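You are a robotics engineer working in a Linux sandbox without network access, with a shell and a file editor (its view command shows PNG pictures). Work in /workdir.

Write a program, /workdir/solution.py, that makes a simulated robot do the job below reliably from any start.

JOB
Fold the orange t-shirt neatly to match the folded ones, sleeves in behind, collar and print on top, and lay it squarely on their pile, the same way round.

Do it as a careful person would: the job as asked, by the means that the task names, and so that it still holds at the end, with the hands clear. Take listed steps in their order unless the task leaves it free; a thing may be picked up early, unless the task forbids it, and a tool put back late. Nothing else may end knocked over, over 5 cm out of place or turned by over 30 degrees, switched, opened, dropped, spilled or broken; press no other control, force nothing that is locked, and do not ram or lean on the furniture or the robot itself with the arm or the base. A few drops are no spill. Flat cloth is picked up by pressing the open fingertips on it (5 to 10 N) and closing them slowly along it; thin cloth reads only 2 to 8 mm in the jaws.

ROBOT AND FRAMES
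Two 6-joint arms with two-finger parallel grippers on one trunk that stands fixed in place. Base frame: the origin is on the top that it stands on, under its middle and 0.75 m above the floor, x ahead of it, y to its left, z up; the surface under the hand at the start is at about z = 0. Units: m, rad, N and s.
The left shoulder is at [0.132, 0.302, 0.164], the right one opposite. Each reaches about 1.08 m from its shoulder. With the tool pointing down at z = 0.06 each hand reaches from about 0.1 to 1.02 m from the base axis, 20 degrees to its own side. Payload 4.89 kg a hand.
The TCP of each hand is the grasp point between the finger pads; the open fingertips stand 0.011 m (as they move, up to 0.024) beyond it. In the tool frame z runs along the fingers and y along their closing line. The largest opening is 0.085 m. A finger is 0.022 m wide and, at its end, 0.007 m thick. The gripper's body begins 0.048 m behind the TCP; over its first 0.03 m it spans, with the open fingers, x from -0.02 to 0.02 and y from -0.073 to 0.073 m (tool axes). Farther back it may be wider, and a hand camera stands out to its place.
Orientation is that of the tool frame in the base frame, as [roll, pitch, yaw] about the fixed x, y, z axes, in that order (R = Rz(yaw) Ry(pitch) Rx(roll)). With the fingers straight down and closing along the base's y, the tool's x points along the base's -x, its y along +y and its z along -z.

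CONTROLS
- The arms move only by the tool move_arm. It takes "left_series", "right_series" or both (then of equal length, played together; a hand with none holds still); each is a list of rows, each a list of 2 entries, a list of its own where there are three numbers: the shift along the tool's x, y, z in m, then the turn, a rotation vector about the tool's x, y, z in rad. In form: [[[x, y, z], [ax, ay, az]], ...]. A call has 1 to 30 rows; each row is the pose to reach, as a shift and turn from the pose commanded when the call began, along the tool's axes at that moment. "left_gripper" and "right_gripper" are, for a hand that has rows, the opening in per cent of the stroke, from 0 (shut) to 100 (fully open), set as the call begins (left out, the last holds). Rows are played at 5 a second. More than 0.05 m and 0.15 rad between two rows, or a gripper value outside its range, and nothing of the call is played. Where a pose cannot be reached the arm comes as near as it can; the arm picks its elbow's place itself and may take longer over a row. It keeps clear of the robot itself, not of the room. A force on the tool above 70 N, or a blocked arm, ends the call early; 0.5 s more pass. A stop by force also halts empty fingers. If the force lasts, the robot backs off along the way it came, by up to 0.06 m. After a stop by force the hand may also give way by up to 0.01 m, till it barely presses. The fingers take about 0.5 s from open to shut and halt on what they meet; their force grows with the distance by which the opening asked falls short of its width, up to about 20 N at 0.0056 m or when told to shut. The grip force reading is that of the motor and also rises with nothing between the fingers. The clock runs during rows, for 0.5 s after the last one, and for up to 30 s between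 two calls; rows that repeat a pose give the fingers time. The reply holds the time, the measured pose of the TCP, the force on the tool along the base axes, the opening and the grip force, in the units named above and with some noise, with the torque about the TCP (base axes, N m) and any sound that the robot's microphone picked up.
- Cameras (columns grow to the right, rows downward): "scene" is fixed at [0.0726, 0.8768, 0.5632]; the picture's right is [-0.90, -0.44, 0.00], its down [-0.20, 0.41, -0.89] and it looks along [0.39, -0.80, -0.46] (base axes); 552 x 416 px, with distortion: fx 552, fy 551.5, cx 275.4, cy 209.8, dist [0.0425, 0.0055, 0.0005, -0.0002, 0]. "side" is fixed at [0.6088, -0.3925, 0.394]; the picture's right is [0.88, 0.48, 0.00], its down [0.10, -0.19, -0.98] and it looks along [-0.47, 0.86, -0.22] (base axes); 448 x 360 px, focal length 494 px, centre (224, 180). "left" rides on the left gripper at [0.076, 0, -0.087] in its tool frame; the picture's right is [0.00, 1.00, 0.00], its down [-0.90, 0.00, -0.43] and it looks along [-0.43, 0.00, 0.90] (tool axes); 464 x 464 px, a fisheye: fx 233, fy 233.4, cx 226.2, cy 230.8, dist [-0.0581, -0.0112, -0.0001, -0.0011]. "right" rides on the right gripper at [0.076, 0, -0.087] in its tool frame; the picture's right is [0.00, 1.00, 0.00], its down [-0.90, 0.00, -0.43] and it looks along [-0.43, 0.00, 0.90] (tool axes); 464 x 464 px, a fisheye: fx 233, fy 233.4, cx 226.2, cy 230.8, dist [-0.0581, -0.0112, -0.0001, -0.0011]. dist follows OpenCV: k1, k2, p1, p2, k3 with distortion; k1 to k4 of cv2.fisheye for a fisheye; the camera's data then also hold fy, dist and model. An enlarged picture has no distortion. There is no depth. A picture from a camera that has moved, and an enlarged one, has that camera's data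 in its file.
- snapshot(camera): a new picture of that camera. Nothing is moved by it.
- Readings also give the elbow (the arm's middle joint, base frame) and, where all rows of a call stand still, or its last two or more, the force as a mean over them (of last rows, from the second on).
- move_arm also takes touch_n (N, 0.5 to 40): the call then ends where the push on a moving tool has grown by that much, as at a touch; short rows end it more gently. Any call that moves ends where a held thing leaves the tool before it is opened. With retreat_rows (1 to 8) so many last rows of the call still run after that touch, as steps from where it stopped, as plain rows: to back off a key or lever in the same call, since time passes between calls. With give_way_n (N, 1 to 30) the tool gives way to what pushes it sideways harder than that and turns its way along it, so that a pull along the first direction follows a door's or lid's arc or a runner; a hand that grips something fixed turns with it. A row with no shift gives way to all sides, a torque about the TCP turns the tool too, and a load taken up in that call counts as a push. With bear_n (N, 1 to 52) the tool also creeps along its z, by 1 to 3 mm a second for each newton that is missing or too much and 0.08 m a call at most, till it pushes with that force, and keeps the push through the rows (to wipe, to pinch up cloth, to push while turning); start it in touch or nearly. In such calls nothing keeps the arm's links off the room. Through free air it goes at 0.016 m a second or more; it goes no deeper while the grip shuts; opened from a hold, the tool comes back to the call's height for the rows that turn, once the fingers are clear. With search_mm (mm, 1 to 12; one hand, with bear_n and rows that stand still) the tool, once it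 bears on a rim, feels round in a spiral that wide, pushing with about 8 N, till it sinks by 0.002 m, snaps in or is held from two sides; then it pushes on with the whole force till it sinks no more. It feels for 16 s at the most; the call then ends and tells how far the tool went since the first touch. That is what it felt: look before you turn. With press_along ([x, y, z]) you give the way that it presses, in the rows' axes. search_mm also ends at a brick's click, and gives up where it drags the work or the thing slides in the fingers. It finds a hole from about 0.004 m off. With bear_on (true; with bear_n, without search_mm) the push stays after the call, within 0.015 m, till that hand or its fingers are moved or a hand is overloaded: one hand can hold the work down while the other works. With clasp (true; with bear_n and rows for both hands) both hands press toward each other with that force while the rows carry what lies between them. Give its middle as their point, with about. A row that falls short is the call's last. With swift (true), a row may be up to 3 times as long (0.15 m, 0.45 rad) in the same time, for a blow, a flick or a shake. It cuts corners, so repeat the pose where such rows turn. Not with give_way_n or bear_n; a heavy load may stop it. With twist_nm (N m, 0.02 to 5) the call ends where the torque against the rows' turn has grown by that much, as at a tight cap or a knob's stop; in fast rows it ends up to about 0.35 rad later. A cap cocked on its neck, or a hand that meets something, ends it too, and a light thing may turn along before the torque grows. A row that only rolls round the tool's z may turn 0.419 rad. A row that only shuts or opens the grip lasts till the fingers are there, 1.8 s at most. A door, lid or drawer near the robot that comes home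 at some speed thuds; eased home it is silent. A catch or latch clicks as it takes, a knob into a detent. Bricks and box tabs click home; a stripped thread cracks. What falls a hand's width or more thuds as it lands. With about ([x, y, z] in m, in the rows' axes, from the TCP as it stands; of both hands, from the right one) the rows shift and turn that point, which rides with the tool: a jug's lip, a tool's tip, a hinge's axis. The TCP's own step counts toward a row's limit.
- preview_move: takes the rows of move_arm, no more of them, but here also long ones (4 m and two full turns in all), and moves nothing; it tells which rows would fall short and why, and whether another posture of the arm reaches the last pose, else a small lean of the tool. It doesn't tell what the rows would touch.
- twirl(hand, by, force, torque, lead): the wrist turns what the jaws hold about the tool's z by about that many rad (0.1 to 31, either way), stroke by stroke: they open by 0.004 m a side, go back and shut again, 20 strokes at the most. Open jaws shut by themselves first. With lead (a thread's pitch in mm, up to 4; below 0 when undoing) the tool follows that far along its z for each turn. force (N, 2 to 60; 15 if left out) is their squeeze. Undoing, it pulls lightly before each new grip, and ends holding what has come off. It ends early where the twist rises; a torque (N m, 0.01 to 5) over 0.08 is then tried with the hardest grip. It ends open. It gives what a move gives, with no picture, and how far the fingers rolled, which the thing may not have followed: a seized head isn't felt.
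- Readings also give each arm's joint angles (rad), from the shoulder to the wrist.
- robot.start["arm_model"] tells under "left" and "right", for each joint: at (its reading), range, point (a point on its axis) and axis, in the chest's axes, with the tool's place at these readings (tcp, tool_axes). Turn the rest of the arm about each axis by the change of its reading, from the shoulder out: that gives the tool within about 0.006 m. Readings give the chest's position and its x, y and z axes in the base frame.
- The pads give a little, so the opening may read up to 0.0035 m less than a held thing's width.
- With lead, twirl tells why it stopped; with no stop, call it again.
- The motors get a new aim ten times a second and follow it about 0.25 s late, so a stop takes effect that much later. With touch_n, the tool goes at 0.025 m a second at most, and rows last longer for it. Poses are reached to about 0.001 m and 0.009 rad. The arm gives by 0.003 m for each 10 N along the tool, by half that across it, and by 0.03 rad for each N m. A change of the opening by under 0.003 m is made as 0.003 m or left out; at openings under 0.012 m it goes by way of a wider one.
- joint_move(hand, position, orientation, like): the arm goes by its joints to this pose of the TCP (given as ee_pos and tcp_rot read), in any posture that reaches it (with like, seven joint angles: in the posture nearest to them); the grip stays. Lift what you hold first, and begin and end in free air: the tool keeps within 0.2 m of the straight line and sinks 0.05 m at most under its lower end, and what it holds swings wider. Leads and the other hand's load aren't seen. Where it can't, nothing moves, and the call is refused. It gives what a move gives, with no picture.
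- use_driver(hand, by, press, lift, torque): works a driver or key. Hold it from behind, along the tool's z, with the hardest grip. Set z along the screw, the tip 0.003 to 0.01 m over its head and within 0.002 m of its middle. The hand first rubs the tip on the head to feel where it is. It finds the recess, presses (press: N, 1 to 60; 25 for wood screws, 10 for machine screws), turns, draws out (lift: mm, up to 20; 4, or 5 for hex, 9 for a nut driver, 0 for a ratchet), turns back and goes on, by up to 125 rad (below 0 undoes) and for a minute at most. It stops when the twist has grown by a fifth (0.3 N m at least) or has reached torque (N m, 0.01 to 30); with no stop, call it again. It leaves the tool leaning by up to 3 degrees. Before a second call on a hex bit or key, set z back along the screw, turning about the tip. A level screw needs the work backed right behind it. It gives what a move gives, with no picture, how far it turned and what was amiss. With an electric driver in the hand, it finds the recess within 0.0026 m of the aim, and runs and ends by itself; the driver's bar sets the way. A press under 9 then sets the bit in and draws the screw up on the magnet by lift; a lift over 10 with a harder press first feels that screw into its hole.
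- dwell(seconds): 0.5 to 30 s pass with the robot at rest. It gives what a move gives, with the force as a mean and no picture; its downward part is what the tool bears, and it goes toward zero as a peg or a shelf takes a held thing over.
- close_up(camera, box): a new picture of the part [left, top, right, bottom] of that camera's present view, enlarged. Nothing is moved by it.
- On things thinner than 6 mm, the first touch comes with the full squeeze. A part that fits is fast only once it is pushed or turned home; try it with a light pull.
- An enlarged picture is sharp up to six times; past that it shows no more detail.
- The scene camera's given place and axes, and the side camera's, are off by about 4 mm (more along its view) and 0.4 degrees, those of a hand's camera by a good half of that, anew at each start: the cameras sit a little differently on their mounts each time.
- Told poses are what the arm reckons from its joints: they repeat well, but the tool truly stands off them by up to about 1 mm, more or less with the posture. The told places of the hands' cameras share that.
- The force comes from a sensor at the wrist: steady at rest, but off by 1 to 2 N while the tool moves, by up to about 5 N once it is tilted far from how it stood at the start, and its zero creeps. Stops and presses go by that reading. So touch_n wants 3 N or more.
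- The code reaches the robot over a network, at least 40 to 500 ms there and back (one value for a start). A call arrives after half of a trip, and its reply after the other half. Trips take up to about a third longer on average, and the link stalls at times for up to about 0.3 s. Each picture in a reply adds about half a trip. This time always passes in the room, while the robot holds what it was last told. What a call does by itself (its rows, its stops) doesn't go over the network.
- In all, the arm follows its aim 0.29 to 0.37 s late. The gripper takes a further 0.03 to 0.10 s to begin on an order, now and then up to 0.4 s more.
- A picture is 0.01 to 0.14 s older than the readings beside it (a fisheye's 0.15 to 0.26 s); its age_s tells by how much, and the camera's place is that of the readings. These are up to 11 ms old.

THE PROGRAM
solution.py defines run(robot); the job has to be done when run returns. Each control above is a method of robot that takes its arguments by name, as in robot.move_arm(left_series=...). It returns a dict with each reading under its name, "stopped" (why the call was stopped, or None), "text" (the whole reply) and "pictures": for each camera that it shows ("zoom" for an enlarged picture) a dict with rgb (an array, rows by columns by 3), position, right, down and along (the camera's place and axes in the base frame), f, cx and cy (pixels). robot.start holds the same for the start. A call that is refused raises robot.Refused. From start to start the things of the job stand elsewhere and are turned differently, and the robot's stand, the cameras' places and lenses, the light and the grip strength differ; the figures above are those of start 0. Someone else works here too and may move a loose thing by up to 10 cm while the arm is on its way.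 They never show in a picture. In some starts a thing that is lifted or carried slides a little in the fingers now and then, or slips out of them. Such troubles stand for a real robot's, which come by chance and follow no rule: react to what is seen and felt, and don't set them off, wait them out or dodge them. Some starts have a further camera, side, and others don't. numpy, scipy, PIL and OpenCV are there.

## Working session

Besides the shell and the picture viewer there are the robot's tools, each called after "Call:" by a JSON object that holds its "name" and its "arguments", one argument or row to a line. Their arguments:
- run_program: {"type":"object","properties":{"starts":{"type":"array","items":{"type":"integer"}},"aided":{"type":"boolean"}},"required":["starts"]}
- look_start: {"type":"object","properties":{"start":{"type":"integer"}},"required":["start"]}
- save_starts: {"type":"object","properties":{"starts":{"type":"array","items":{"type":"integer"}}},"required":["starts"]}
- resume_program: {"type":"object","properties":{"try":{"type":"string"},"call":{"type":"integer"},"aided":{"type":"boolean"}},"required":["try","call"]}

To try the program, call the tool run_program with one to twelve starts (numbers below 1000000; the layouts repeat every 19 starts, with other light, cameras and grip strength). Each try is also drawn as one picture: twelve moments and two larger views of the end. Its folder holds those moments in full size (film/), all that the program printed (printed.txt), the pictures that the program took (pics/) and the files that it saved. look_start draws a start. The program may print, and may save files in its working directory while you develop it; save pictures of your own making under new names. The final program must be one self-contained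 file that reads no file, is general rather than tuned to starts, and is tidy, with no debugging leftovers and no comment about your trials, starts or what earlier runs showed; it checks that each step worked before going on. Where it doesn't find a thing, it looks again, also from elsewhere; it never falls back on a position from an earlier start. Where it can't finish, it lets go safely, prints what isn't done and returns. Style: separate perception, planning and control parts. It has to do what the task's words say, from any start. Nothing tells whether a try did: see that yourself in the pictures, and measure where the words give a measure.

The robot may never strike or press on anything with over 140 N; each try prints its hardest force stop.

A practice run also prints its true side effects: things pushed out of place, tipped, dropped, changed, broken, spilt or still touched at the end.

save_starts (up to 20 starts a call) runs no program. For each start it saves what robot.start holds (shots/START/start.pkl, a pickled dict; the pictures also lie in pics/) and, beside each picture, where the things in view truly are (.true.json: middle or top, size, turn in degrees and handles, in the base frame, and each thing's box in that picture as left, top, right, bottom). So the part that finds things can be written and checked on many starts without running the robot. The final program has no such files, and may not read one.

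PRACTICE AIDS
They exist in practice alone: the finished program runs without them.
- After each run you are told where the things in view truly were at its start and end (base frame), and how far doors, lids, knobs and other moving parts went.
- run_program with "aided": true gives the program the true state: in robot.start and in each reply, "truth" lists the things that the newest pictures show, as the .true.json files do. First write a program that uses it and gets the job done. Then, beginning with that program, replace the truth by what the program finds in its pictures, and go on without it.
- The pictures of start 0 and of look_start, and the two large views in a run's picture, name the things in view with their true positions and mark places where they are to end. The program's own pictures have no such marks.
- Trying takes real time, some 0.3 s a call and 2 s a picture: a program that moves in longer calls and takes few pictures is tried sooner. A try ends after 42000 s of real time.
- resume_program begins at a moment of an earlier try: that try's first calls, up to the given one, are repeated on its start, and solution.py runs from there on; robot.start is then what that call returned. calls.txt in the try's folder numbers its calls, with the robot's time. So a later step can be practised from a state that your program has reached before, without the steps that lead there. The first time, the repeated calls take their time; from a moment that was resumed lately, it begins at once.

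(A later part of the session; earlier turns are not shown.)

```bash
cd /workdir; sed -n 620,1190p solution.py
```

```text
        return places[np.argmin(length(places - place) + barred)]


class Grip(enum.Enum):
    PINCH = "flat cloth on the table"
    FEEL = "flat cloth at an unknown height"
    CLUTCH = "cloth that stands in a heap"
    PUSH = "cloth that is only pushed"
    SMOOTH = "cloth that is only smoothed"

    @property
    def holds(self):
        return self not in (Grip.PUSH, Grip.SMOOTH)


@dataclass
class Move:
    """What is to be done with the cloth. Each option has one track of poses for every place to be pinched, and
    costs by the reluctance more than the one before it. The openings are those for taking and for letting go.
    A packet that is drawn onto the pile is steered by it."""

    options: list
    opening: float
    release: float
    grip: Grip = Grip.PINCH
    reluctance: float = 0.5
    stretch: bool = False
    undo_on_slip: bool = False
    steer_by: Packet = None


@dataclass
class Carry:
    """A move given to the hands. Their paths run from above the cloth onto it, and end with two poses off it."""

    paths: dict
    standby: dict
    cost: float
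    gap: float


def grid(along, across):
    return np.array(list(itertools.product(along, across)), float)


def around(place, margin):
    return place + grid((-margin, margin), (-margin, margin))


def search(cost, guesses, spread, rounds=7, count=150):
    """The cheapest of many candidates that are scattered ever more closely round the best ones so far."""
    random, best = np.random.default_rng(0), np.asarray(guesses, float)
    for scale in np.geomspace(1.0, 0.12, rounds):
        parents = best[random.integers(len(best), size=count)]
        candidates = np.concatenate([best, parents + scale * np.asarray(spread) * random.normal(size=parents.shape)])
        costs = cost(candidates)
        best = candidates[np.argsort(costs)[:8]]
    return best[0], costs.min()


def subdivide(knots, rows=1):
    """Poses between these knots, at most so many rows of a call apart."""
    knots = np.asarray(knots, float)
    steps = np.diff(knots, axis=0)
    sizes = np.maximum(length(steps[..., :3]) / ROW_SHIFT, (np.abs(steps[..., 3]) + length(steps[..., 4:])) / ROW_TURN)
    counts = np.ceil(sizes.reshape(len(steps), -1).max(-1) / rows + 1e-9).astype(int)
    return np.concatenate([knots[:1]] + [np.linspace(a, b, n + 1)[1:] for a, b, n in zip(knots, knots[1:], counts)])


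def shifted_up(poses, by):
    return poses + (0, 0, by, 0, 0, 0)


def lifted(pose, height):
    return np.array([*pose[:2], max(pose[2], height), *pose[3:]])


# ---------------------------------------- Room for the arms -------------------------------------------

def crowding(gap):
    return 300 * shortfall(gap, WANTED_GAP) ** 2 + 1e4 * shortfall(gap, WANTED_GAP / 2) ** 2


def arm_gap(hand, poses, table):
    """An arm's balls, and its least gap to the post, the window, the other arm's foot, its own links and its
    joints' limits."""
    balls, slack = arm_balls(hand, poses)
    arm, wrist, berths = balls[..., ARM_BALLS, :], balls[..., WRIST_BALLS, :], BERTH_RADII[WRIST_BALLS]
    post = (post_gap(arm) - BERTH_RADII[ARM_BALLS]).min(-1)
    window = (table.window_gap(arm) - BALL_RADII[ARM_BALLS]).min(-1)
    foot = ball_gap(wrist, berths, balls[..., FOOT_BALLS, :] * (1, -1, 1), BERTH_RADII[FOOT_BALLS])
    own = ball_gap(wrist, berths + 0.007, balls[..., NEAR_BALLS, :], BERTH_RADII[NEAR_BALLS])
    return balls, np.min([slack, post, window, foot, own], axis=0)


def arms_apart(balls, other_balls):
    return ball_gap(balls, BERTH_RADII, other_balls, BERTH_RADII)


def both_gaps(poses, table):
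    """The gaps of each arm and between them, for poses whose last axis but one runs over the hands."""
    (left, left_gap), (right, right_gap) = (arm_gap(hand, poses[..., i, :], table) for i, hand in enumerate(HANDS))
    return np.array([left_gap, right_gap, arms_apart(left, right)])


def waypoints(hand, first, last):
    """Pairs of poses between two others: on the straight line or round the shoulder, setting out early or late."""
    shares = np.array([(1 / 3, 2 / 3), (0, 0), (0, 0.5), (0.5, 1), (1, 1)])
    straight, ends = first + shares[..., None] * (last - first), np.array([first[:2], last[:2]])
    swings = np.interp(shares, (0, 1), swing_to(hand, ends))
    reaches = np.interp(shares, (0, 1), length(ends - SHOULDER[hand][:2]))
    return [*straight, *np.dstack([SHOULDER[hand][:2] + reaches[..., None] * unit(swings), straight[..., 2:]])]


def plan_transit(start, goal, table):
    """Paths for both empty hands that stay above the cloth and clear of everything, or None."""
    start, goal = (np.array([poses[hand] for hand in HANDS]) for poses in (start, {**start, **goal}))
    first = np.array([lifted(pose, TRAVEL_HEIGHT) for pose in start])

    def cost(between):
        knots = np.insert(between, [0, 2], [first, goal], axis=1)
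        poses = np.concatenate([np.linspace(knots[:, i], knots[:, i + 1], 15, axis=1)[:, 1:] for i in range(3)], axis=1)
        steps = np.diff(knots, axis=1)
        way = (length(steps[..., :3]) + 0.25 * length(steps[..., 3:])).sum((1, 2))
        awkward = 100 * shortfall(between[..., 2], TRAVEL_HEIGHT) + 10 * shortfall(0.6, length(between[..., 4:]))
        return crowding(both_gaps(poses, table)).sum((0, 2)) + 0.5 * way + awkward.sum((1, 2))

    guesses = [np.stack(pair, axis=1) for pair in itertools.product(*map(waypoints, HANDS, first, goal))]
    wanted, between = min(both_gaps(np.array([start, goal]), table).min(), WANTED_GAP) - 0.012, []
    for spread in (0.0, 0.5, 1.0, 1.5):
        if spread:
            between = search(cost, guesses, spread * np.array([0.08, 0.08, 0.08, 0.3, 0.15, 0.15]), count=60)[0]
            guesses = [between, *guesses[::7]]
        rows = subdivide([start, first, *between, goal])
        if both_gaps(rows, table).min() > wanted:
            break
    paths = dict(zip(HANDS, rows.swapaxes(0, 1)))
    for hand, path in paths.items():
        off_window = (table.window_gap(arm_balls(hand, path)[0]) - BALL_RADII)[:, ARM_BALLS].min(-1)
        if off_window.min() < min(off_window[0] - 0.005, 0.0):
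            return None
    return paths


def plan_retreat(poses, table):
    """Poses near the present ones in which both arms have more room."""
    now = np.array([poses[hand] for hand in HANDS])

    def cost(shifts):
        return (crowding(both_gaps(now + shifts, table) - 0.02).sum(0) + 100 * (shifts ** 2).sum((1, 2))
                + 100 * shortfall(shifts[..., 2], 0.0).sum(1))

    return dict(zip(HANDS, now + search(cost, [0 * now], (0.02, 0.02, 0.02, 0, 0, 0), rounds=4, count=60)[0]))


def camera_of(poses):
    axes = tool_axes(poses)
    return poses[..., :3] + axes @ CAMERA_PLACE, axes


def plan_standby(hand, pose, other_poses, table, watched=None):
    """A pose for the idle hand, out of the other's way and out of its sight of the watched points, and its cost."""
    other_balls = arm_balls(OTHER[hand], other_poses)[0]

    def cost(poses):
        balls, gap = arm_gap(hand, poses, table)
        apart = arms_apart(balls[:, None], other_balls).min(-1) - 0.03
        beside = length(poses[:, None, :2] - other_poses[:, :2]).min(-1)
        total = crowding(gap - 0.01) + crowding(apart) + 10 * shortfall(beside, 0.28) ** 2
        if watched is not None:
            total += 10 * hidden(camera_of(other_poses)[0], watched, balls, BALL_RADII + 0.01).mean(-1)
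        astray = shortfall(table.inside(poses[:, :2]), -0.15) + shortfall(poses[:, 0], 0.1)
        return total + 5 * astray + 0.2 * length(poses[:, :2] - pose[:2]) + 0.05 * np.abs(poses[:, 3] - pose[3])

    guesses = [(*pose[:2], STANDBY_HEIGHT, pose[3], 0, 0)]
    for swing, reach, follow in itertools.product(SIDE[hand] * np.linspace(-3.6, 1.2, 13), (0.3, 0.45), (0, 1)):
        yaw = pose[3] + follow * (swing - swing_to(hand, pose))
        guesses.append((*(SHOULDER[hand][:2] + reach * unit(swing)), STANDBY_HEIGHT, yaw, 0, 0))
    return search(cost, guesses, (0.08, 0.08, 0, 0.6, 0, 0), rounds=4, count=60)


def plan_view(places, poses, table, tried=()):
    """The hand that sees all these places best, and poses for it and the other. Tried poses are avoided."""
    points, middle = np.insert(places, 2, 0.0, axis=-1), (places.min(0) + places.max(0)) / 2

    def cost(hand, views):
        (camera, axes), (balls, gap) = camera_of(views), arm_gap(hand, views, table)
        rays = (points - camera[:, None]) @ axes
        off_axis = np.arccos(rays @ CAMERA_AXIS / length(rays) / length(CAMERA_AXIS))
        cut_off = shortfall(FIELD_OF_VIEW - 0.07, off_axis) + shortfall(0.5, np.arctan2(-rays[..., 0], rays[..., 2]))
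        behind = hidden(camera, points, balls[:, :WRIST_BALLS.start], BALL_RADII[:WRIST_BALLS.start] + 0.008)
        behind |= hidden(camera, points, POST_BALLS[::2, :3], POST_BALLS[::2, 3] + 0.008)
        slant = length(camera[:, :2] - middle) / camera[:, 2]
        way = length(views[:, :3] - poses[hand][:3]) + 0.25 * np.abs(views[:, 3] - poses[hand][3])
        repeated = sum(shortfall(length(views[:, :2] - pose[:2]), 0.15) for pose in tried)
        return (crowding(gap - 0.01) + 8 * cut_off.max(-1) + 6 * behind.mean(-1) + 3 * slant ** 2 + 8 * repeated
                + 3 * (camera[:, 2] - 0.4) ** 2 + 10 * shortfall(views[:, 2], 0.26) + 0.15 * way
                + 0.4 * (views[:, 4:] ** 2).sum(-1))

    choices = []
    for hand in HANDS:
        yaws = swing_to(hand, middle) + np.linspace(-2.4, 2.4, 13)
        guesses = [(*(middle + CAMERA_PLACE[0] * unit(yaw)), 0.38, yaw, 0, 0) for yaw in yaws]
        view, total = search(lambda views: cost(hand, views), guesses, (0.06, 0.06, 0.05, 0.3, 0.15, 0.15), count=200)
        standby, more = plan_standby(OTHER[hand], poses[OTHER[hand]], view[None], table, points)
        choices.append((total + more, hand, {hand: view, OTHER[hand]: standby}))
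    return min(choices)[1:]


class Leaning:
    """The ways in which a hand may lean about its fingertips along a track. Where they touch, both have to."""

    def __init__(self, hand, track, table, touching=None):
        self.poses = np.repeat(track[:, None], len(LEANS), axis=1)
        leans = turned(LEANS, track[:, None, 3])
        self.poses[..., :2] += CLOSED_TIPS * leans
        self.poses[..., 4:] += leans
        self.balls, self.gaps = arm_gap(hand, self.poses, table)
        self.costs = crowding(self.gaps) + 2 * (LEANS ** 2).sum(-1) + 10 * shortfall(0.65, length(self.poses[..., 4:]))
        if touching is None:
            self.costs[0, LEANS.any(-1)] = np.inf
        else:
            self.costs[touching] += np.where(LEANS[:, 1] == 0, 3 * LEANS[:, 0] ** 2, np.inf)

    def best(self, other_balls=None):
        """The cheapest run of leans beside the other arm: its poses, balls, cost and least gap."""
        apart = np.ones_like(self.gaps) if other_balls is None else arms_apart(self.balls, other_balls[:, None])
        costs, changes = self.costs + crowding(apart), 3 * ((LEANS[:, None] - LEANS) ** 2).sum(-1)
        totals = [costs[0]]
        for cost in costs[1:]:
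            totals.append(cost + (totals[-1] + changes).min(-1))
        picks = [np.argmin(totals[-1])]
        for total in totals[-2::-1]:
            picks.insert(0, np.argmin(total + changes[picks[0]]))
        run = np.arange(len(picks)), picks
        return self.poses[run], self.balls[run], totals[-1].min(), min(self.gaps[run].min(), apart[run].min())


def lean_together(leanings):
    """A carry by one hand or by two that lean in turn to make room for each other."""
    runs = {hand: leaning.best() for hand, leaning in leanings.items()}
    if len(runs) == 2 and arms_apart(runs["left"][1], runs["right"][1]).min() < WANTED_GAP:
        for hand in HANDS * 2:
            runs[hand] = leanings[hand].best(runs[OTHER[hand]][1])
    paths, _, costs, gaps = zip(*runs.values())
    return Carry(dict(zip(runs, paths)), {}, sum(costs), min(gaps))


def with_leaving(track):
    """A track with two more poses that draw the opened fingers forward and up out of the cloth."""
    last = track[-1]
    forward = unit(heading(last - track[-2]))
    out = last + (*(0.02 * forward), 0.04, 0, 0, 0)
    return np.vstack([track, out, lifted(out, out[2] + 0.06) * (1, 1, 1, 1, 0.5, 0.5)])


def way_back(paths, poses):
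    """Paths from these poses back to where the cloth was taken, and off it."""
    reached = 1 + np.argmin(sum(length(path[1:-2, :3] - poses[hand][:3]) for hand, path in paths.items()))
    return {hand: with_leaving(np.vstack([poses[hand], shifted_up(path[max(reached - 1, 1):0:-1], 0.004)]))
            for hand, path in paths.items()}


def carries_of(tracks, table, grip=Grip.PINCH):
    """Every way to share these tracks among the hands and to turn the hands on them."""
    leanings, touching = {}, 1 if grip.holds else slice(1, -2)
    for (index, track), hand in itertools.product(enumerate(tracks), HANDS):
        track = with_leaving(np.vstack([shifted_up(track[0], 0.09), track]))
        roll = np.mean(swing_to(hand, track) - track[:, 3]) / np.pi
        turns = [(0, 0, 0, np.pi * halves, 0, 0) for halves in (np.floor(roll), np.floor(roll) + 1)]
        leanings[index, hand] = [Leaning(hand, track + turn, table, touching) for turn in turns]
    return [lean_together(dict(zip(hands, choice))) for hands in itertools.permutations(HANDS, len(tracks))
            for choice in itertools.product(*(leanings[key] for key in enumerate(hands)))]


def best_carry(move, poses, table):
    """The option, the hands and their turns with which a move has the most room."""
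    carries = []
    for rank, tracks in enumerate(move.options):
        for carry in carries_of(tracks, table, move.grip):
            turning = sum(abs(path[0, 3] - poses[hand][3]) for hand, path in carry.paths.items())
            carry.cost += move.reluctance * rank + 0.03 * turning + (np.inf if carry.gap < LEAST_GAP else 0.0)
            carries.append(carry)
        if min(carry.cost for carry in carries) < move.reluctance * (rank + 1) + 1:
            break
    return min(carries, key=lambda carry: carry.cost)


def plan_carry(moves, poses, table):
    """The first of these moves that has ample room, or else the least cramped one, and its carry."""
    choices = []
    for move in moves:
        choices.append((move, best_carry(move, poses, table)))
        if choices[-1][1].cost < CRAMPED:
            break
    move, carry = min(choices, key=lambda choice: choice[1].cost)
    if carry.cost == np.inf:
        raise Trouble("the arms have no room to handle the shirt where it lies")
    for hand in set(HANDS) - set(carry.paths):
        carry.standby[hand] = plan_standby(hand, poses[hand], carry.paths[OTHER[hand]], table)[0]
    return move, carry


def narrowed(paths, apart, table):
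    """These paths of both hands, drawn together wherever they are farther apart than given."""
    middle, half = (paths["left"] + paths["right"]) / 2, (paths["left"] - paths["right"]) / 2
    half[:, :2] *= np.minimum(apart / 2 / length(half[:, :2]), 1.0)[:, None]
< truncated lines 308-326 >
...e(at((0.27, 0.38), (-SLEEVE_END, SLEEVE_END)), sill=0.06),
                   room.free(swept) + 0.01, room.off_pile(swept), spans - 0.2, 0.84 - spans)
        least = np.array([margin.min(-1) for margin in margins])
        cramped = (400 * shortfall(least, 0.05) ** 2 + 5000 * shortfall(least, 0.015) ** 2).sum(0)
        onward = heading(entry - at((0.215,), (0.0,))[:, 0])
        bends = wrap(onward - lanes[:, 2]) ** 2 + wrap(pile.angle + np.pi - onward) ** 2
        return cramped + 0.4 * bends - 2.5 * np.minimum(np.abs(np.cos(lanes[:, 2])), 0.6)

    def folding_cost(lane):
        cloth = lane.to_base(grid((0.012, SLEEVE_MIDDLE), np.linspace(-0.2, 0.2, 81)))
        moves = [plan_half_fold(grid((0.42,), (SHOULDER_PINCH, -SHOULDER_PINCH)), BODY_LENGTH, lane)]
        for side in (1, -1):
            edges = [(0.012, side * HEM_HALF), (SLEEVE_MIDDLE, side * SLEEVE_END)]
            moves.append(plan_side_fold(edges, cloth, lane, side, room))
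        return sum(min(carry.cost for tracks in move.options[:2] for carry in carries_of(tracks, room.table))
                   for move in moves)

    places = grid(np.arange(0.1, 0.75, 0.03), np.arange(-0.5, 0.5, 0.03))
    found = [search(cost, np.insert(places, 2, angle, axis=1), (0.02, 0.02, 0.03))
             for angle in np.radians(np.arange(-180, 180, 10))]
    lanes = [(total, Frame(lane[:2], lane[2])) for lane, total in sorted(found, key=lambda pair: pair[1])[:8]]
    return min(lanes, key=lambda pair: pair[0] + 0.6 * folding_cost(pair[1]))[1]


def plan_draw_out(heap, lane, room):
    """Lift the heap by its middle and drag it along the lane, with the side of its cuff to the right."""
    middle, cuff = find_cuff(heap)
    middle, turn = room.pinchable(middle, heap.inner), wrap(lane.angle - cuff + 0.84)
    way = [lane.pose(along, 0.0, z, QUARTER) for along, z in ((0.11, 0.36), (0.1, 0.29), (0.38, 0.06))]
    yaws = lane.angle + QUARTER - np.array([turn, turn - np.copysign(2 * np.pi, turn)])
    options = [[subdivide([(*middle, 0.09, yaw, 0, 0), (*middle, 0.22, yaw, 0, 0), *way], rows=2)] for yaw in yaws]
    return Move(options, STROKE, 0.07, Grip.CLUTCH)


def pair_tracks(left, right, lane, way, yaw):
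    """Tracks for two pinches that are lifted and then carried abreast in the lane. Each knot of the way has
    the place of their middle, along and across, their height and their distance from it."""
    start, half = Frame((left + right) / 2, heading(right - left) + QUARTER), length(right - left) / 2
    angle = start.angle + wrap(lane.angle - start.angle)
    lift = ((0.0, PINCH_HEIGHT), (0.03, 0.11))
    knots = [(*start.to_base((along, 0.0)), z, start.angle, half, 0) for along, z in lift]
    knots += [(*lane.to_base((along, across)), z, angle, apart, 0) for along, across, z, apart in way]
    x, y, z, angle, half, zero = subdivide(knots, rows=2).T
    return [np.stack([x - side * half * np.sin(angle), y + side * half * np.cos(angle), z, angle + yaw, zero, zero], -1)
            for side in (1, -1)]


def plan_corner_lift(cloth, side, lane, room):
    """Lift the cloth by the two corners on the side that points this way, stretch it, and drag it along the lane
    so that its other face is up."""
    corners = [cloth.farthest(side + turn) for turn in (-QUARTER / 2, QUARTER / 2)]
    left, right = (room.pinchable(corner + 0.018 * unit(heading(cloth.centre - corner)), cloth.inner)
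                   for corner in corners)
    way = ((0.12, 0.48, length(right - left) / 2 + 0.015), (0.12, 0.48, 0.21), (0.0, 0.46, 0.21), (0.02, 0.41, 0.21),
           (0.22, 0.2, 0.19), (0.36, 0.06, 0.15))
    ways = [[(along, skew * (0.26 - along), z, half) for along, z, half in way] for skew in (0.0, 0.25, -0.25)]
    return Move([pair_tracks(left, right, lane, way, QUARTER) for way in ways], 0.05, 0.04, stretch=True)


def plan_turn_over(cloth, frame, side, lane, room):
    """Lift a shirt that lies face up by one of its sides, and drag it across the lane."""
    crosswise = Frame(lane.to_base((0.21, 0.19 * side)), lane.angle - side * QUARTER)
    return plan_corner_lift(cloth, frame.angle + side * QUARTER, crosswise, room)


def plan_hem_lift(cloth, hem, lane, room):
    """Lift the shirt by the ends of its hem till it hangs free, and lay it down along the lane."""
    frame, half = Frame(hem.mean(0), heading(hem[1] - hem[0]) + QUARTER), length(hem[1] - hem[0]) / 2
    left, right = (room.pinchable(frame.to_base((0.008, side * (half - 0.018))), cloth.inner) for side in (1, -1))
    way = [(0.3, 0.42, 0.018), (0.37, 0.57, 0.018), *[(0.43, 0.56, 0.018)] * 4,
           (0.42, 0.44, 0.018), (0.048, 0.06, 0.018), (0.008, 0.032, 0.028)]
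    way = [(along, 0.0, z, min(HEM_HALF, half + 0.04) - inset) for along, z, inset in way]
    return Move([pair_tracks(left, right, lane, way, 0.0)], 0.04, 0.03)


def plan_spreading(cloth, frame, lane, room):
    """Moves that may bring the shirt nearer to lying flat and face down in the lane, the most promising first.
    The frame is given where it lies nearly flat."""
    if cloth.span < HEAP_SPAN:
        return [plan_draw_out(cloth, lane, room)]
    hem, moves = find_hem(cloth) if frame is None else hem_corners(cloth, frame), []
    if hem is not None and np.cos(heading(hem[1] - hem[0]) + QUARTER - lane.angle) > -0.35:
        moves = [plan_hem_lift(cloth, hem, lane, room)]
        if frame is not None and is_face_up(cloth, frame):
            moves = [plan_turn_over(cloth, frame, side, lane, room) for side in (1, -1)]
    moves += [plan_corner_lift(cloth, lane.angle + np.pi + turn, lane, room) for turn in (0.0, 0.7, -0.7)]
    return moves + [plan_draw_out(cloth, lane, room)]


def turn_choices(turns, count):
    """The ways to turn so many hands by these angles, the slightest first."""
    return sorted(itertools.product(turns, repeat=count), key=length)


def fold_track(first, last, yaw, rise, landing, rows):
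    """An arc from one place to another on which the wrist comes to lead the fingers."""
    turn = np.linspace(0, np.pi, rows + 1)[:, None]
    share = (1 - np.cos(turn)) / 2
    z = PINCH_HEIGHT + share * (landing - PINCH_HEIGHT) + rise * np.sin(turn)
    lean = 0.47 * turn / np.pi * unit(heading(last - first))
    return np.hstack([first + share * (last - first), z, yaw + 0 * z, lean])


def plan_side_fold(edges, cloth, frame, side, room, berth=0.0):
    """Fold one side over its fold line by these places on its edge, given in the shirt's frame, or by other points
    of the cloth. The hem's corner always goes in by a whole flap. Fingers that are turned to close across the flap
    gather it up, so they take it less far."""
    def track(first, turn):
        along, across = frame.to_local(first)
        flap = max(side * across - FOLD_LINE, HEM_HALF - EDGE_BITE - FOLD_LINE if along < 0.05 else 0.01)
        last = frame.to_base((along, side * (FOLD_LINE - flap + min(0.05 * np.sin(turn) ** 2, flap))))
        return fold_track(first, last, frame.angle + turn, 0.8 * max(flap, 0.02), 0.036, 10)

    bites = frame.to_base(np.subtract(edges, (0.0, EDGE_BITE * side)))
    pinches = [room.pinchable(bite, cloth, berth) for bite in bites]
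    choices = turn_choices((0.0, -0.4, 0.4, QUARTER), len(edges))
    return Move([[track(pinch, turn) for pinch, turn in zip(pinches, turns)] for turns in choices], 0.035, 0.03)


def plan_half_fold(shoulders, collar, frame):
    """Bring the shoulders, given in the shirt's frame, over till the collar's end lies just beyond the hem. The outer
    fingertips are tipped down to the table, and the hands may be turned toward the corners."""
    def track(along, across, turn):
        side = np.sign(across)
        first, last = frame.to_base([(along - 0.012, across), (collar - 0.006 - along, across + 0.006 * side)])
        poses = fold_track(first, last, frame.angle + QUARTER + side * turn, 0.09, 0.048, 18)
        poses[:, 4:] += np.outer(np.linspace(0.12, 0.0, len(poses)), unit(frame.angle + side * turn))
        return poses

    choices = turn_choices((0.0, 0.4, -0.35, 0.8), 2)
    options = [[track(*shoulder, turn) for shoulder, turn in zip(shoulders, turns)] for turns in choices]
    return Move(options, 0.04, 0.06, reluctance=0.25, undo_on_slip=True)


def tow_course(packet, room):
    """Places and headings for a hand that draws the packet by its fold onto the pile. The packet follows like a
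    trailer. The course is given by its length and by how far the hand steers off the packet's heading."""
    pile = room.pile
    start = packet.frame.to_base((0.008 - packet.size[0] / 2, 0.0))
    goal = pile.frame.to_base((0.025 - pile.size[0] / 2, 0.0))
    direct, first = length(goal - start), packet.frame.angle + np.pi
    last = first + wrap(pile.frame.angle - packet.frame.angle)
    shares, body = np.linspace(0, 1, 41), grid((0.0, -0.1, -0.2), (-0.09, 0.09))

    def course(numbers):
        step = numbers[0] / (len(shares) - 1)
        easing_in = np.minimum(numbers[0] * shares[1:] / 0.04, 1)
        steering = easing_in * np.interp(shares[1:], np.linspace(0, 1, len(numbers) - 1), numbers[1:])
        angles = first + np.cumsum([0, *np.sin(steering)]) * step / TRAILER
        return np.cumsum([start, *step * unit((angles[1:] + angles[:-1]) / 2 + steering)], axis=0), angles, steering

    def faults(numbers):
        places, angles, steering = course(numbers)
        outline, remaining = places[:, None] + turned(body, angles[:, None]), numbers[0] * (1 - shares)
        lined_up = np.interp(remaining, (0.0, 0.1, 0.22, 0.36), (1.0, 0.6, 0.3, 0.0))
        margins = (room.free(outline) - 0.015, room.table.inside(outline) - 0.01, room.free(places)[:, None] - 0.1,
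                   (room.off_pile(outline) - 0.02) * np.interp(remaining, (0.28, 0.4), (0.0, 1.0))[:, None])
        return np.concatenate([200 * (places[-1] - goal), [12 * (angles[-1] - last), numbers[0]],
                               np.sqrt(numbers[0]) * np.concatenate([0.2 * steering, 5 * lined_up * (angles - last)]),
                               0.6 * np.diff(steering), *(20 * shortfall(margin, 0.0).ravel() for margin in margins)])

    def fit(detour, swerve):
        bend = np.clip((last - first) * TRAILER / (direct + detour), -0.6, 0.6)
        guess = [direct + detour, *(np.linspace(swerve, -swerve, 12) + bend)]
        limits = [direct] + [-1.35] * 12, [direct + 0.6] + [1.35] * 12
        return optimize.least_squares(faults, guess, bounds=limits, max_nfev=50)

    best = min(fit(0.05, 0.0), fit(0.25, 0.6), fit(0.25, -0.6), key=lambda found: found.cost)
    places, angles, _ = course(best.x)
    return places + np.outer(shares, goal - places[-1]), angles


def plan_tow(packet, room):
    """Slide the packet along the table, and lift its front well over the pile's edge. Where that is cramped for
    one hand, stop short of the pile for the other to take over."""
    places, angles = tow_course(packet, room)
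    way = np.concatenate([[0], np.cumsum(length(np.diff(places, axis=0)))])
    front = places[:, None] + turned(grid((0.0, -0.07), (-0.09, 0.0, 0.09)), angles[:, None])
    nearness = np.minimum.accumulate(room.off_pile(front).min(-1))
    heights = np.minimum(np.interp(nearness, (0.015, 0.09), (CROSSING_HEIGHT, TOW_HEIGHT)),
                         np.interp(way[-1] - way, (0.0, 0.04, 0.15), (0.085, 0.105, CROSSING_HEIGHT)))
    at_pile, options = room.off_pile(places[0]) < 0.045, []
    for end in [way[-1]] + [way[-1] - HANDOVER] * int(way[-1] > HANDOVER + 0.15):
        steps = np.linspace(0, end, round(end / 0.025) + 2)
        x, y, z, yaw = (np.interp(steps, way, values) for values in (*places.T, heights, angles + QUARTER))
        z = np.minimum(z if end == way[-1] else TOW_HEIGHT, PINCH_HEIGHT + at_pile * PILE_TOP + 1.5 * steps)
        options.append([np.stack([x, y, z, yaw, 0 * z, 0 * z], axis=-1)])
    return Move(options, 0.05, 0.05, Grip.FEEL if at_pile else Grip.PINCH, reluctance=3.5, steer_by=room.pile)


def way_left(path):
    """How far the hand has yet to go from each pose of its path till it lets go."""
    steps = length(np.diff(path[:-2, :2], axis=0))
    return np.append(np.cumsum(steps[::-1])[::-1], np.zeros(3))


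def steering_halts(path, pile):
    """The rows of a tow at which to look how the packet's tail runs. There are none where it ends off the pile."""
    if box_distance(pile.frame.to_local(path[-3, :2]), pile.size) > 0.02:
        return []
    remaining = way_left(path)
    return [np.argmin(np.abs(remaining - mark)) for mark in STEERING_MARKS if remaining[0] > mark + 0.02]


def steered(hand, path, shift, pile, table):
    """The end of a tow, bent so that the packet's tail comes to lie this much farther to the pile's left. The hand
    is both turned and led aside for that, or only one of the two where the arm lacks the room."""
    taper = np.minimum(way_left(path) / 0.04, 1.0)
    aside = np.outer(0.92 * shift * taper, (*unit(pile.frame.angle + QUARTER), 0, 0, 0, 0))
    turn = np.array([0, 0, 0, shift / TAIL_LEVER, 0, 0])
    wanted = np.minimum(arm_gap(hand, path, table)[1] - 0.004, WANTED_GAP / 4)
    for bent in (path + (turn + aside) / 2, path + turn, path + aside):
        if (arm_gap(hand, bent, table)[1] > wanted).all():
            return bent
    return path


def towed(packet, tow, place):
    """Where the packet should lie after the towing hand has let go of it at this place."""
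    course = tow.options[0][0]
    angle = course[np.argmin(length(course[:, :2] - place)), 3] + QUARTER
    return Packet(Frame(place + (packet.size[0] / 2 - 0.02) * unit(angle), angle), packet.size)


def plan_smoothing(pile):
    """Smooth the packet on the pile from its middle line outward, at places from its fold toward its collar. The
    track has a pose above each place and one on it."""
    z = PILE_TOP + 0.016 + fingertip_reach(SMOOTHING_OPENING, 0.0)
    track = np.array([pile.frame.pose(along, 0.0, z + above)
                      for along in (-0.08, -0.04, 0.0, 0.05) for above in (0.05, 0.0)])
    return Move([[track[:2 * count]] for count in (4, 3, 2)], SMOOTHING_OPENING, STROKE, Grip.SMOOTH, reluctance=3.0)


def plan_tuck(place, side, pile):
    """Push cloth that hangs over this side of the pile back onto it, with the open fingers side by side."""
    frame = Frame(pile.frame.origin, pile.frame.angle + side * QUARTER)
    (out, across), (edge, half) = frame.to_local(place), np.roll(pile.size / 2, side)
    inmost = edge - 0.006 + 1.5 * COLLAR_TIPS * (side == 0)
    z = PILE_TOP + 0.007 + fingertip_reach(TUCKING_OPENING, 0.0)
    options = [[np.array([frame.pose(along, np.clip(across, inset - half, half - inset), z)
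                          for along in (*np.linspace(out + 0.03, inmost, 6), inmost, inmost + 0.015)])]
               for inset in (0.04, 0.06, 0.08)]
    return Move(options, TUCKING_OPENING, TUCKING_OPENING, Grip.PUSH, reluctance=3.0)


# ======================================================================================================
```

```bash
cd /workdir; sed -n 1190,1616p solution.py
```

```text
# ======================================================================================================
# Control
# ======================================================================================================

EMPTY, WELL_FILLED, PINCH_FORCE, TAUT_FORCE = 0.0005, 0.0013, 6.0, 3.0
LOOKING_OPENING, MOST_STEERING, PAT_DEPTH = 0.05, 0.04, 0.01
SLIPPED, TOUCHED = "left the tool", "as much as was asked"


def part(paths, rows):
    return {hand: path[rows] for hand, path in paths.items()}


def raised(poses, by):
    return {hand: shifted_up(pose, by) for hand, pose in poses.items()}


class Arms:
    """Both arms and their grippers, moved through poses in the base frame."""

    def __init__(self, robot):
        self.robot, self.reading = robot, robot.start
        self.poses = {hand: self.measured(hand) for hand in HANDS}
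        self.let_go_at = None

    def measured(self, hand):
        axes = Rotation.from_euler("xyz", self.reading[f"{hand}_tcp_rot"]).as_matrix()
        lean = np.arccos(np.clip(-axes[2, 2], -1, 1)) * unit(heading(-axes[:, 2]))
        upright = FINGERS_DOWN @ tool_axes(np.array([0, 0, 0, 0, *lean])).T @ axes
        joints = self.reading[f"{hand}_joint angles"]
        roughly = SIDE[hand] * (joints[6] - joints[0])
        return np.array([*self.reading[f"{hand}_ee_pos"], roughly + wrap(heading(-upright[:, 0]) - roughly), *lean])

    def opening(self, hand):
        return self.reading[f"{hand}_opening"]

    def push(self, hand):
        return self.reading[f"{hand}_force"][2]

    def view(self, hand, level):
        picture = self.robot.snapshot(camera=hand)["pictures"][hand]
        return View(picture, [arm_balls(arm, self.poses[arm], self.opening(arm))[0] for arm in HANDS], level)

    def play(self, paths, opening, manner):
        """One call through as many of these rows as it takes. Returns how many were played."""
        series = {}
        for hand, rows in paths.items():
            axes = tool_axes(self.poses[hand])
            turns = Rotation.from_matrix(axes.T @ tool_axes(rows)).as_rotvec()
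            series[hand] = np.stack([(rows[:, :3] - self.poses[hand][:3]) @ axes, turns], axis=1)
        jumps = np.max([length(np.diff(rows[:, 1], axis=0)) for rows in series.values()], axis=0) > 0.149
        count = min(1 + np.argmax([*jumps, True]), 30)
        call = {f"{hand}_series": rows[:count].tolist() for hand, rows in series.items()}
        if opening is not None:
            call |= {f"{hand}_gripper": 100 * opening / STROKE for hand in paths}
        self.reading = self.robot.move_arm(**call, **manner)
        measured = {hand: self.measured(hand) for hand in paths}
        if self.reading["stopped"]:
            count = 1 + np.argmin(sum(length(paths[hand][:count] - measured[hand]) for hand in paths))
        for hand, rows in paths.items():
            pose, error = rows[count - 1].copy(), measured[hand] - rows[count - 1]
            if self.reading["stopped"] or "bear_n" in manner or length(error[:3]) > 0.004:
                pose[:3] = measured[hand][:3]
            if length(error[3:]) > 0.02:
                pose[3:] = measured[hand][3:]
            self.poses[hand] = pose
        if self.reading["stopped"] and not any(reason in self.reading["stopped"] for reason in (SLIPPED, TOUCHED)):
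            raise Trouble("a hand was stopped on its way")
        return count

    def follow(self, paths, opening=None, **manner):
        """Moves the hands through their knots. Returns None, or what is left of the paths after a stop."""
        hands, knots = list(paths), np.stack([np.atleast_2d(path) for path in paths.values()], axis=1)
        while len(knots):
            knots = subdivide([[self.poses[hand] for hand in hands], *knots])[1:]
            count = self.play(dict(zip(hands, knots.swapaxes(0, 1))), opening, manner)
            if self.reading["stopped"]:
                return dict(zip(hands, knots[min(count, len(knots) - 1):].swapaxes(0, 1)))
            knots, opening = knots[count:], None
        return None

    def hold(self, hands, opening=None, rows=1, **manner):
        self.follow({hand: [self.poses[hand]] * rows for hand in hands}, opening, **manner)

    def travel(self, goal, table, opening):
        """Takes the empty hands to these poses and lets them come to rest. Returns whether they got there."""
        for attempt in range(3):
            if attempt:
                self.follow(plan_retreat(self.poses, table))
            paths = plan_transit(self.poses, goal, table) or {hand: [pose] for hand, pose in self.poses.items()}
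            self.follow({hand: [*path[1:], path[-1]] for hand, path in paths.items()}, opening)
            if all(length(self.poses[hand][:3] - pose[:3]) < 0.02 for hand, pose in goal.items()):
                return True
        return False

    def pinch(self, poses, opening, force, by_feel):
        """Presses the open fingertips on flat cloth and closes them along it."""
        unloaded = {hand: self.push(hand) for hand in poses}
        heights = {hand: fingertip_reach(opening, length(pose[4:])) + 0.002 for hand, pose in poses.items()}
        self.follow({hand: [(*pose[:2], heights[hand] + above, *pose[3:]) for above in (0.012, 0.0)]
                     for hand, pose in poses.items()}, opening, **({"touch_n": force - 2} if by_feel else {}))
        light = [hand for hand in poses if self.push(hand) - unloaded[hand] < force / 2]
        if by_feel:
            self.hold(poses, rows=7, bear_n=force)
            self.hold(poses, 0.0, rows=4, bear_n=force)
            return
        if light:
            self.hold(light, bear_n=force)
        self.follow(raised({hand: self.poses[hand] for hand in poses}, 0.002), 0.0)

    def holding(self, hands):
        return [hand for hand in hands if EMPTY < self.opening(hand) < 0.03]

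    def grasp(self, poses, opening, grip):
        """Takes the cloth at these poses, a heap as it stands and flat cloth by pinching."""
        empty = poses
        for attempt, enough in enumerate((WELL_FILLED, WELL_FILLED, EMPTY)):
            if attempt:
                self.follow(raised(empty, 0.02), opening)
            if grip is Grip.CLUTCH and attempt < 2:
                self.follow(raised(empty, -0.035 * attempt))
                self.hold(empty, 0.0)
            else:
                self.pinch(empty, min(opening, 0.05), PINCH_FORCE + 2 * attempt, grip is Grip.FEEL)
            empty = {hand: pose for hand, pose in poses.items() if self.opening(hand) < enough}
            if not empty:
                return
        self.hold(poses, opening)
        self.follow(raised(poses, 0.09))
        raise Missed("the fingers came up empty")

    def convey(self, paths, all_hands=False):
        """Carries the cloth along these paths for as long as one hand has it, or all hands where that is asked.
        Returns whether every hand has kept it."""
        rest, kept = self.follow(paths), True
        while rest is not None:
            if all_hands or not self.holding(paths):
                return False
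            rest, kept = self.follow(rest), False
        return kept and len(self.holding(paths)) == len(paths)

    def stretch(self, paths, table):
        """Lifts the cloth and draws the hands apart till it is taut. Returns the rest of the paths for that width."""
        apart = length((paths["left"] - paths["right"])[:, :2])
        top, widest = np.argmax(paths["left"][:, 2]), np.argmax(apart > apart.max() - 1e-6)
        if self.convey(part(paths, slice(top + 1))) and widest > top:
            self.follow(part(paths, slice(top + 1, widest + 1)), touch_n=TAUT_FORCE)
        taut = length((self.poses["left"] - self.poses["right"])[:2])
        return narrowed(part(paths, slice(max(top, widest), None)), max(taut - 0.02, 0.16), table)

    def steer(self, paths, pile, table):
        """Draws the packet over the pile's edge, with halts to see how its tail runs. Returns the rest of the
        path, bent so that the tail falls in line. It gets half of the way there by itself."""
        (hand, planned), = paths.items()
        path, row, shift = planned, 0, 0.0
        for halt in steering_halts(planned, pile):
            self.convey({hand: [*path[row:halt + 1], path[halt]]})
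            if not self.holding(paths):
                break
            offset = tail_offset(self.view(hand, PACKET_LEVEL), table, pile)
            row, shift = halt + 1, np.clip((shift - offset) / 2, -MOST_STEERING, MOST_STEERING)
            path = np.vstack([path[:row], steered(hand, planned[row:], shift, pile, table)])
        return {hand: path[row:]}

    def smooth(self, hand, path, narrow, wide):
        """Sets the fingers lightly on the cloth at every other pose, spreads them along it, and pats it there."""
        sinking = fingertip_reach(narrow, 0.0) - fingertip_reach(wide, 0.0) + PAT_DEPTH
        for above, spot in zip(path[1:-2:2], path[2:-2:2]):
            self.follow({hand: [above, *(shifted_up(spot, by) for by in (0.03, 0.012, 0.0, 0.0))]}, narrow)
            self.follow({hand: [*(shifted_up(spot, by) for by in (0.0, 0.0, 0.0, -sinking, -sinking)), above]}, wide)
        self.follow({hand: path[-1]})

    def touch(self, move, carry):
        """Smooths or pushes the cloth without taking hold of it."""
        for hand, path in carry.paths.items():
            if move.grip is Grip.SMOOTH:
                self.smooth(hand, path, move.opening, move.release)
            else:
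                self.follow({hand: path[1:]})

    def carry(self, move, carry, table):
        """Takes the cloth, carries it and lets it go. Returns whether it stayed in the fingers."""
        self.grasp(part(carry.paths, 1), move.opening, move.grip)
        paths = part(carry.paths, slice(2, None))
        if move.stretch:
            paths = self.stretch(paths, table)
        if move.steer_by is not None:
            paths = self.steer(paths, move.steer_by, table)
        kept = bool(self.holding(paths)) and self.convey(part(paths, slice(-2)), move.undo_on_slip)
        if move.undo_on_slip and not kept and self.holding(paths):
            paths = way_back(carry.paths, self.poses)
            self.convey(part(paths, slice(-2)))
        if self.holding(paths):
            self.release(part(paths, slice(-2, None)), move.release)
        else:
            self.release({hand: lifted(self.poses[hand], CLEAR_HEIGHT) for hand in paths}, move.release)
        return kept

    def release(self, way_out, opening):
        self.let_go_at = np.mean([self.poses[hand][:2] for hand in way_out], axis=0)
        self.hold(way_out, opening)
        self.follow(way_out)

    def let_go(self):
        """Lowers whatever the hands hold onto the table, opens them and lifts them clear."""
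        holding = self.holding(HANDS)
        if holding:
            with contextlib.suppress(Trouble):
                self.follow({hand: self.poses[hand] * (1, 1, 0, 1, 1, 1) + (0, 0, 0.07, 0, 0, 0) for hand in holding})
        with contextlib.suppress(Trouble):
            self.release({hand: lifted(pose, CLEAR_HEIGHT) for hand, pose in self.poses.items()}, LOOKING_OPENING)


# ======================================================================================================
# The job
# ======================================================================================================

LOOKOUTS = {"left": [(0.36, 0.36, 0.42, 0, 0, 0)], "right": [(0.3, 0.04, 0.42, 0, 0, 0)]}
LOOKOUT_BEHIND = {"right": [(0.22, -0.12, 0.45, 0, 0.09, 0), (0.1, -0.16, 0.46, 0, 0.26, 0)]}
BERTHS = (0.0, 0.02, 0.04, 0.06)
NEAT, SQUARE_ENOUGH, TUCKABLE = 0.022, 0.03, 0.055


class Job:
    """The steps of the job. Each looks first, and the next look checks what it did."""

    def __init__(self, robot):
        self.arms = Arms(robot)
        self.table = self.room = self.lane = self.shirt = None
        self.just_shifted = False

    def look(self, places, level, tried=()):
        hand, poses = plan_view(places, self.arms.poses, self.table, tried)
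        self.arms.travel(poses, self.table, LOOKING_OPENING)
        return self.arms.view(hand, level), poses[hand]

    def find(self, places, level, without=None):
        """The cloth nearest to these places. Where it is missing or partly hidden, it looks from elsewhere."""
        found, tried = [], []
        for _ in range(3):
            view, pose = self.look(places, level, tried)
            middle, tried = places.mean(0), tried + [pose]
            cloths = [cloth for cloth in find_cloths(view, self.table, without) if length(cloth.centre - middle) < 0.35]
            if not cloths:
                places = middle + 1.4 * (places - middle)
                continue
            found.append(min(cloths, key=lambda cloth: length(cloth.centre - middle)))
            if found[-1].unseen < 0.02:
                break
            places = found[-1].surroundings(0.05)
        if not found:
            raise Trouble("the cloth is nowhere to be seen")
        return min(found, key=lambda cloth: cloth.unseen)

    def find_shirt(self, places, level=FLAT_LEVEL):
        self.shirt = self.find(places, level, self.room.pile)
        return self.shirt

    def find_pile(self):
        """Measures the pile anew, in case it has been shifted."""
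        pile = self.room.pile
        for margin in (0.03, 0.1):
            seen = fit_packet(self.find(pile.corners(margin), PILE_LEVEL), pile.frame.angle)
            if seen is not None and length(seen.frame.origin - pile.frame.origin) < 0.15:
                self.room.pile = seen
                return

    def overview(self):
        views = []
        for lookouts in (LOOKOUTS, LOOKOUT_BEHIND):
            self.arms.follow({hand: knots + knots[-1:] for hand, knots in lookouts.items()}, STROKE)
            views += [self.arms.view(hand, 0.0) for hand in lookouts]
        return views

    def survey(self):
        """Finds the table, the pile, the shirt and what else lies about, and picks the lane."""
        views = self.overview()
        self.table = find_table(views)
        glimpses = [cloth for view in views for cloth in find_cloths(view, self.table)]
        glimpses.sort(key=lambda cloth: cloth.unseen)
        elsewhere = [place for place in 0.4 * unit(np.arange(8) * np.pi / 4) if self.table.inside(place) > 0]
        spots = [cloth.surroundings(0.02) for cloth in glimpses] + [around(place, 0.2) for place in elsewhere]
        pile, known = None, []
        for spot in spots:
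            unexplored = all(length(spot.mean(0) - cloth.centre) > 0.12 for cloth in known)
            if unexplored and (pile is None or self.shirt is None):
                with contextlib.suppress(Trouble):
                    known.append(self.find(spot, PILE_LEVEL))
                    packet = fit_packet(known[-1])
                    pile, self.shirt = pile or packet, self.shirt or (None if packet else known[-1])
        if pile is None or self.shirt is None:
            raise Trouble("the pile was not found" if pile is None else "the shirt was not found")
        self.room = Room(self.table, pile, distance_from(find_clutter(views, self.table, glimpses)))
        self.lane = plan_lane(self.room)

    def approach(self, moves):
        """Takes the hands above the first of these moves for which there is room. Returns it and its carry."""
        move, carry = plan_carry(moves, self.arms.poses, self.table)
        if not self.arms.travel(part(carry.paths, 0) | carry.standby, self.table, move.opening):
            raise Missed("a hand could not get to its place")
        return move, carry

    def perform(self, *moves):
        """Makes one of these moves, unless a last look shows that the shirt has been shifted. Returns whether the
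        cloth stayed in the fingers, and where they let go."""
        move, carry = self.approach(moves)
        hand, path = next(iter(carry.paths.items()))
        self.just_shifted = not self.just_shifted and has_moved(
            self.shirt, self.arms.view(hand, self.shirt.view.level), self.table, path[1, :2])
        if self.just_shifted:
            raise Missed("the shirt was shifted")
        return self.arms.carry(move, carry, self.table), self.arms.let_go_at

    def spread(self):
        """Works the shirt till it lies flat and face down in the lane. Returns its frame."""
        whole_lane = self.lane.to_base([*grid((-0.02, 0.15, 0.32), (-0.23, 0.23)), (0.46, -0.15), (0.46, 0.15)])
        face_up, misses = False, 0
        for _ in range(8):
            frame, misfit = find_lie(self.shirt, self.lane)
            just_turned, face_up = face_up, misfit < NEARLY_FLAT and is_face_up(self.shirt, frame)
            if misfit < FLAT and lie_apart(frame, self.lane) < 0.08 and not (face_up or just_turned):
                return frame
            moves = plan_spreading(self.shirt, frame if misfit < NEARLY_FLAT else None, self.lane, self.room)
            try:
                kept, place = self.perform(*moves[max(misses - 1, 0) % len(moves):])
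                self.find_shirt(whole_lane if kept else around(place, 0.22))
                misses = 0
            except Missed:
                self.find_shirt(self.shirt.surroundings(0.08), self.shirt.view.level)
                misses += 1
        raise Trouble("the shirt could not be spread flat")

    def fold_sides(self, frame, folded):
        """Folds both sides and their sleeves onto the back, and whatever sticks out after that. Both folds go by
        the same middle line unless the shirt has shifted between them. Returns the shirt's frame."""
        misfit = 0.0
        for side in (1, -1, 1):
            for _ in range(3):
                edges = (overhangs if side in folded else side_edges)(self.shirt, frame, side)
                if not edges:
                    break
                moves = [plan_side_fold(edges, self.shirt.inner, frame, side, self.room, berth) for berth in BERTHS]
                with contextlib.suppress(Missed):
                    self.perform(*moves)
                    folded = {*folded, side}
                seen, misfit = fit_shirt(self.find_shirt(self.shirt.surroundings(0.02)), frame, folded)
                if misfit < 0.03 and (len(folded) != 1 or lie_apart(seen, frame) > 0.025):
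                    frame = seen
        if misfit > 0.03 or len(folded) < 2:
            raise Trouble("the sides could not be folded in")
        return frame

    def fold(self, frame):
        """Folds the sides in and then the upper half over the lower one. Returns the packet."""
        folded = set()
        for _ in range(3):
            frame, folded = self.fold_sides(frame, folded), {1, -1}
            places = self.shirt.surroundings(0.03)
            with contextlib.suppress(Missed):
                move = plan_half_fold(shoulder_edges(self.shirt, frame), collar_end(self.shirt, frame), frame)
                if self.perform(move)[0]:
                    places = frame.to_base(grid((-0.04, 0.26), (-0.12, 0.12)))
            packet = fit_packet(self.find_shirt(places, PACKET_LEVEL), frame.angle + np.pi)
            if packet is not None:
                return packet
            frame, misfit = fit_shirt(self.shirt, frame, folded)
            if misfit > 0.04:
                break
        raise Trouble("the shirt could not be folded in half")

    def spread_and_fold(self):
        """Begins anew from the spreading where a fold has gone wrong."""
        for _ in range(2):
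            with contextlib.suppress(Trouble):
                return self.fold(self.spread())
            self.arms.let_go()
            self.find_shirt(self.shirt.surroundings(0.05))
        return self.fold(self.spread())

    def find_stack(self, packet):
        """Looks at the pile together with the packet that lies on it."""
        self.shirt = self.find(np.vstack([self.room.pile.corners(0.04), packet.corners(0.04)]), STACKED_LEVEL)
        return self.shirt

    def stack(self, packet):
        """Draws the packet onto the pile, in as many stages as it takes."""
        self.find_pile()
        for _ in range(5):
            tow = plan_tow(packet, self.room)
            with contextlib.suppress(Missed):
                packet = towed(packet, tow, self.perform(tow)[1])
            if self.room.off_pile(packet.frame.origin) > 0.09:
                packet = fit_packet(self.find_shirt(packet.corners(0.07), PACKET_LEVEL), packet.frame.angle)
            else:
                packet = by_its_collar(self.find_stack(packet), packet, self.room.pile)
            if packet is None:
                raise Trouble("the folded shirt came apart on its way to the pile")
            if length(packet.frame.origin - self.room.pile.frame.origin) < 0.035:
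                return
        raise Trouble("the folded shirt could not be brought onto the pile")

    def square_up(self):
        """Smooths the packet and tucks in what hangs over the pile, as far as there is room for that."""
        pile = self.room.pile
        with contextlib.suppress(Trouble):
            self.arms.touch(*self.approach([plan_smoothing(pile)]))
        overhang, place, side = worst_overhang(self.find_stack(pile), pile)
        before = TUCKABLE
        with contextlib.suppress(Trouble):
            for _ in range(2):
                if NEAT < overhang < before:
                    self.arms.touch(*self.approach([plan_tuck(place, side, pile)]))
                    before = overhang - 0.002
                    overhang, place, side = worst_overhang(self.find_stack(pile), pile)
        if overhang > SQUARE_ENOUGH:
            raise Trouble("the shirt does not lie squarely on the pile")


def run(robot):
    job = Job(robot)
    try:
        job.survey()
        job.stack(job.spread_and_fold())
        job.square_up()
    except (Trouble, robot.Refused) as trouble:
        job.arms.let_go()
        print(f"Not done: {trouble}.")
```

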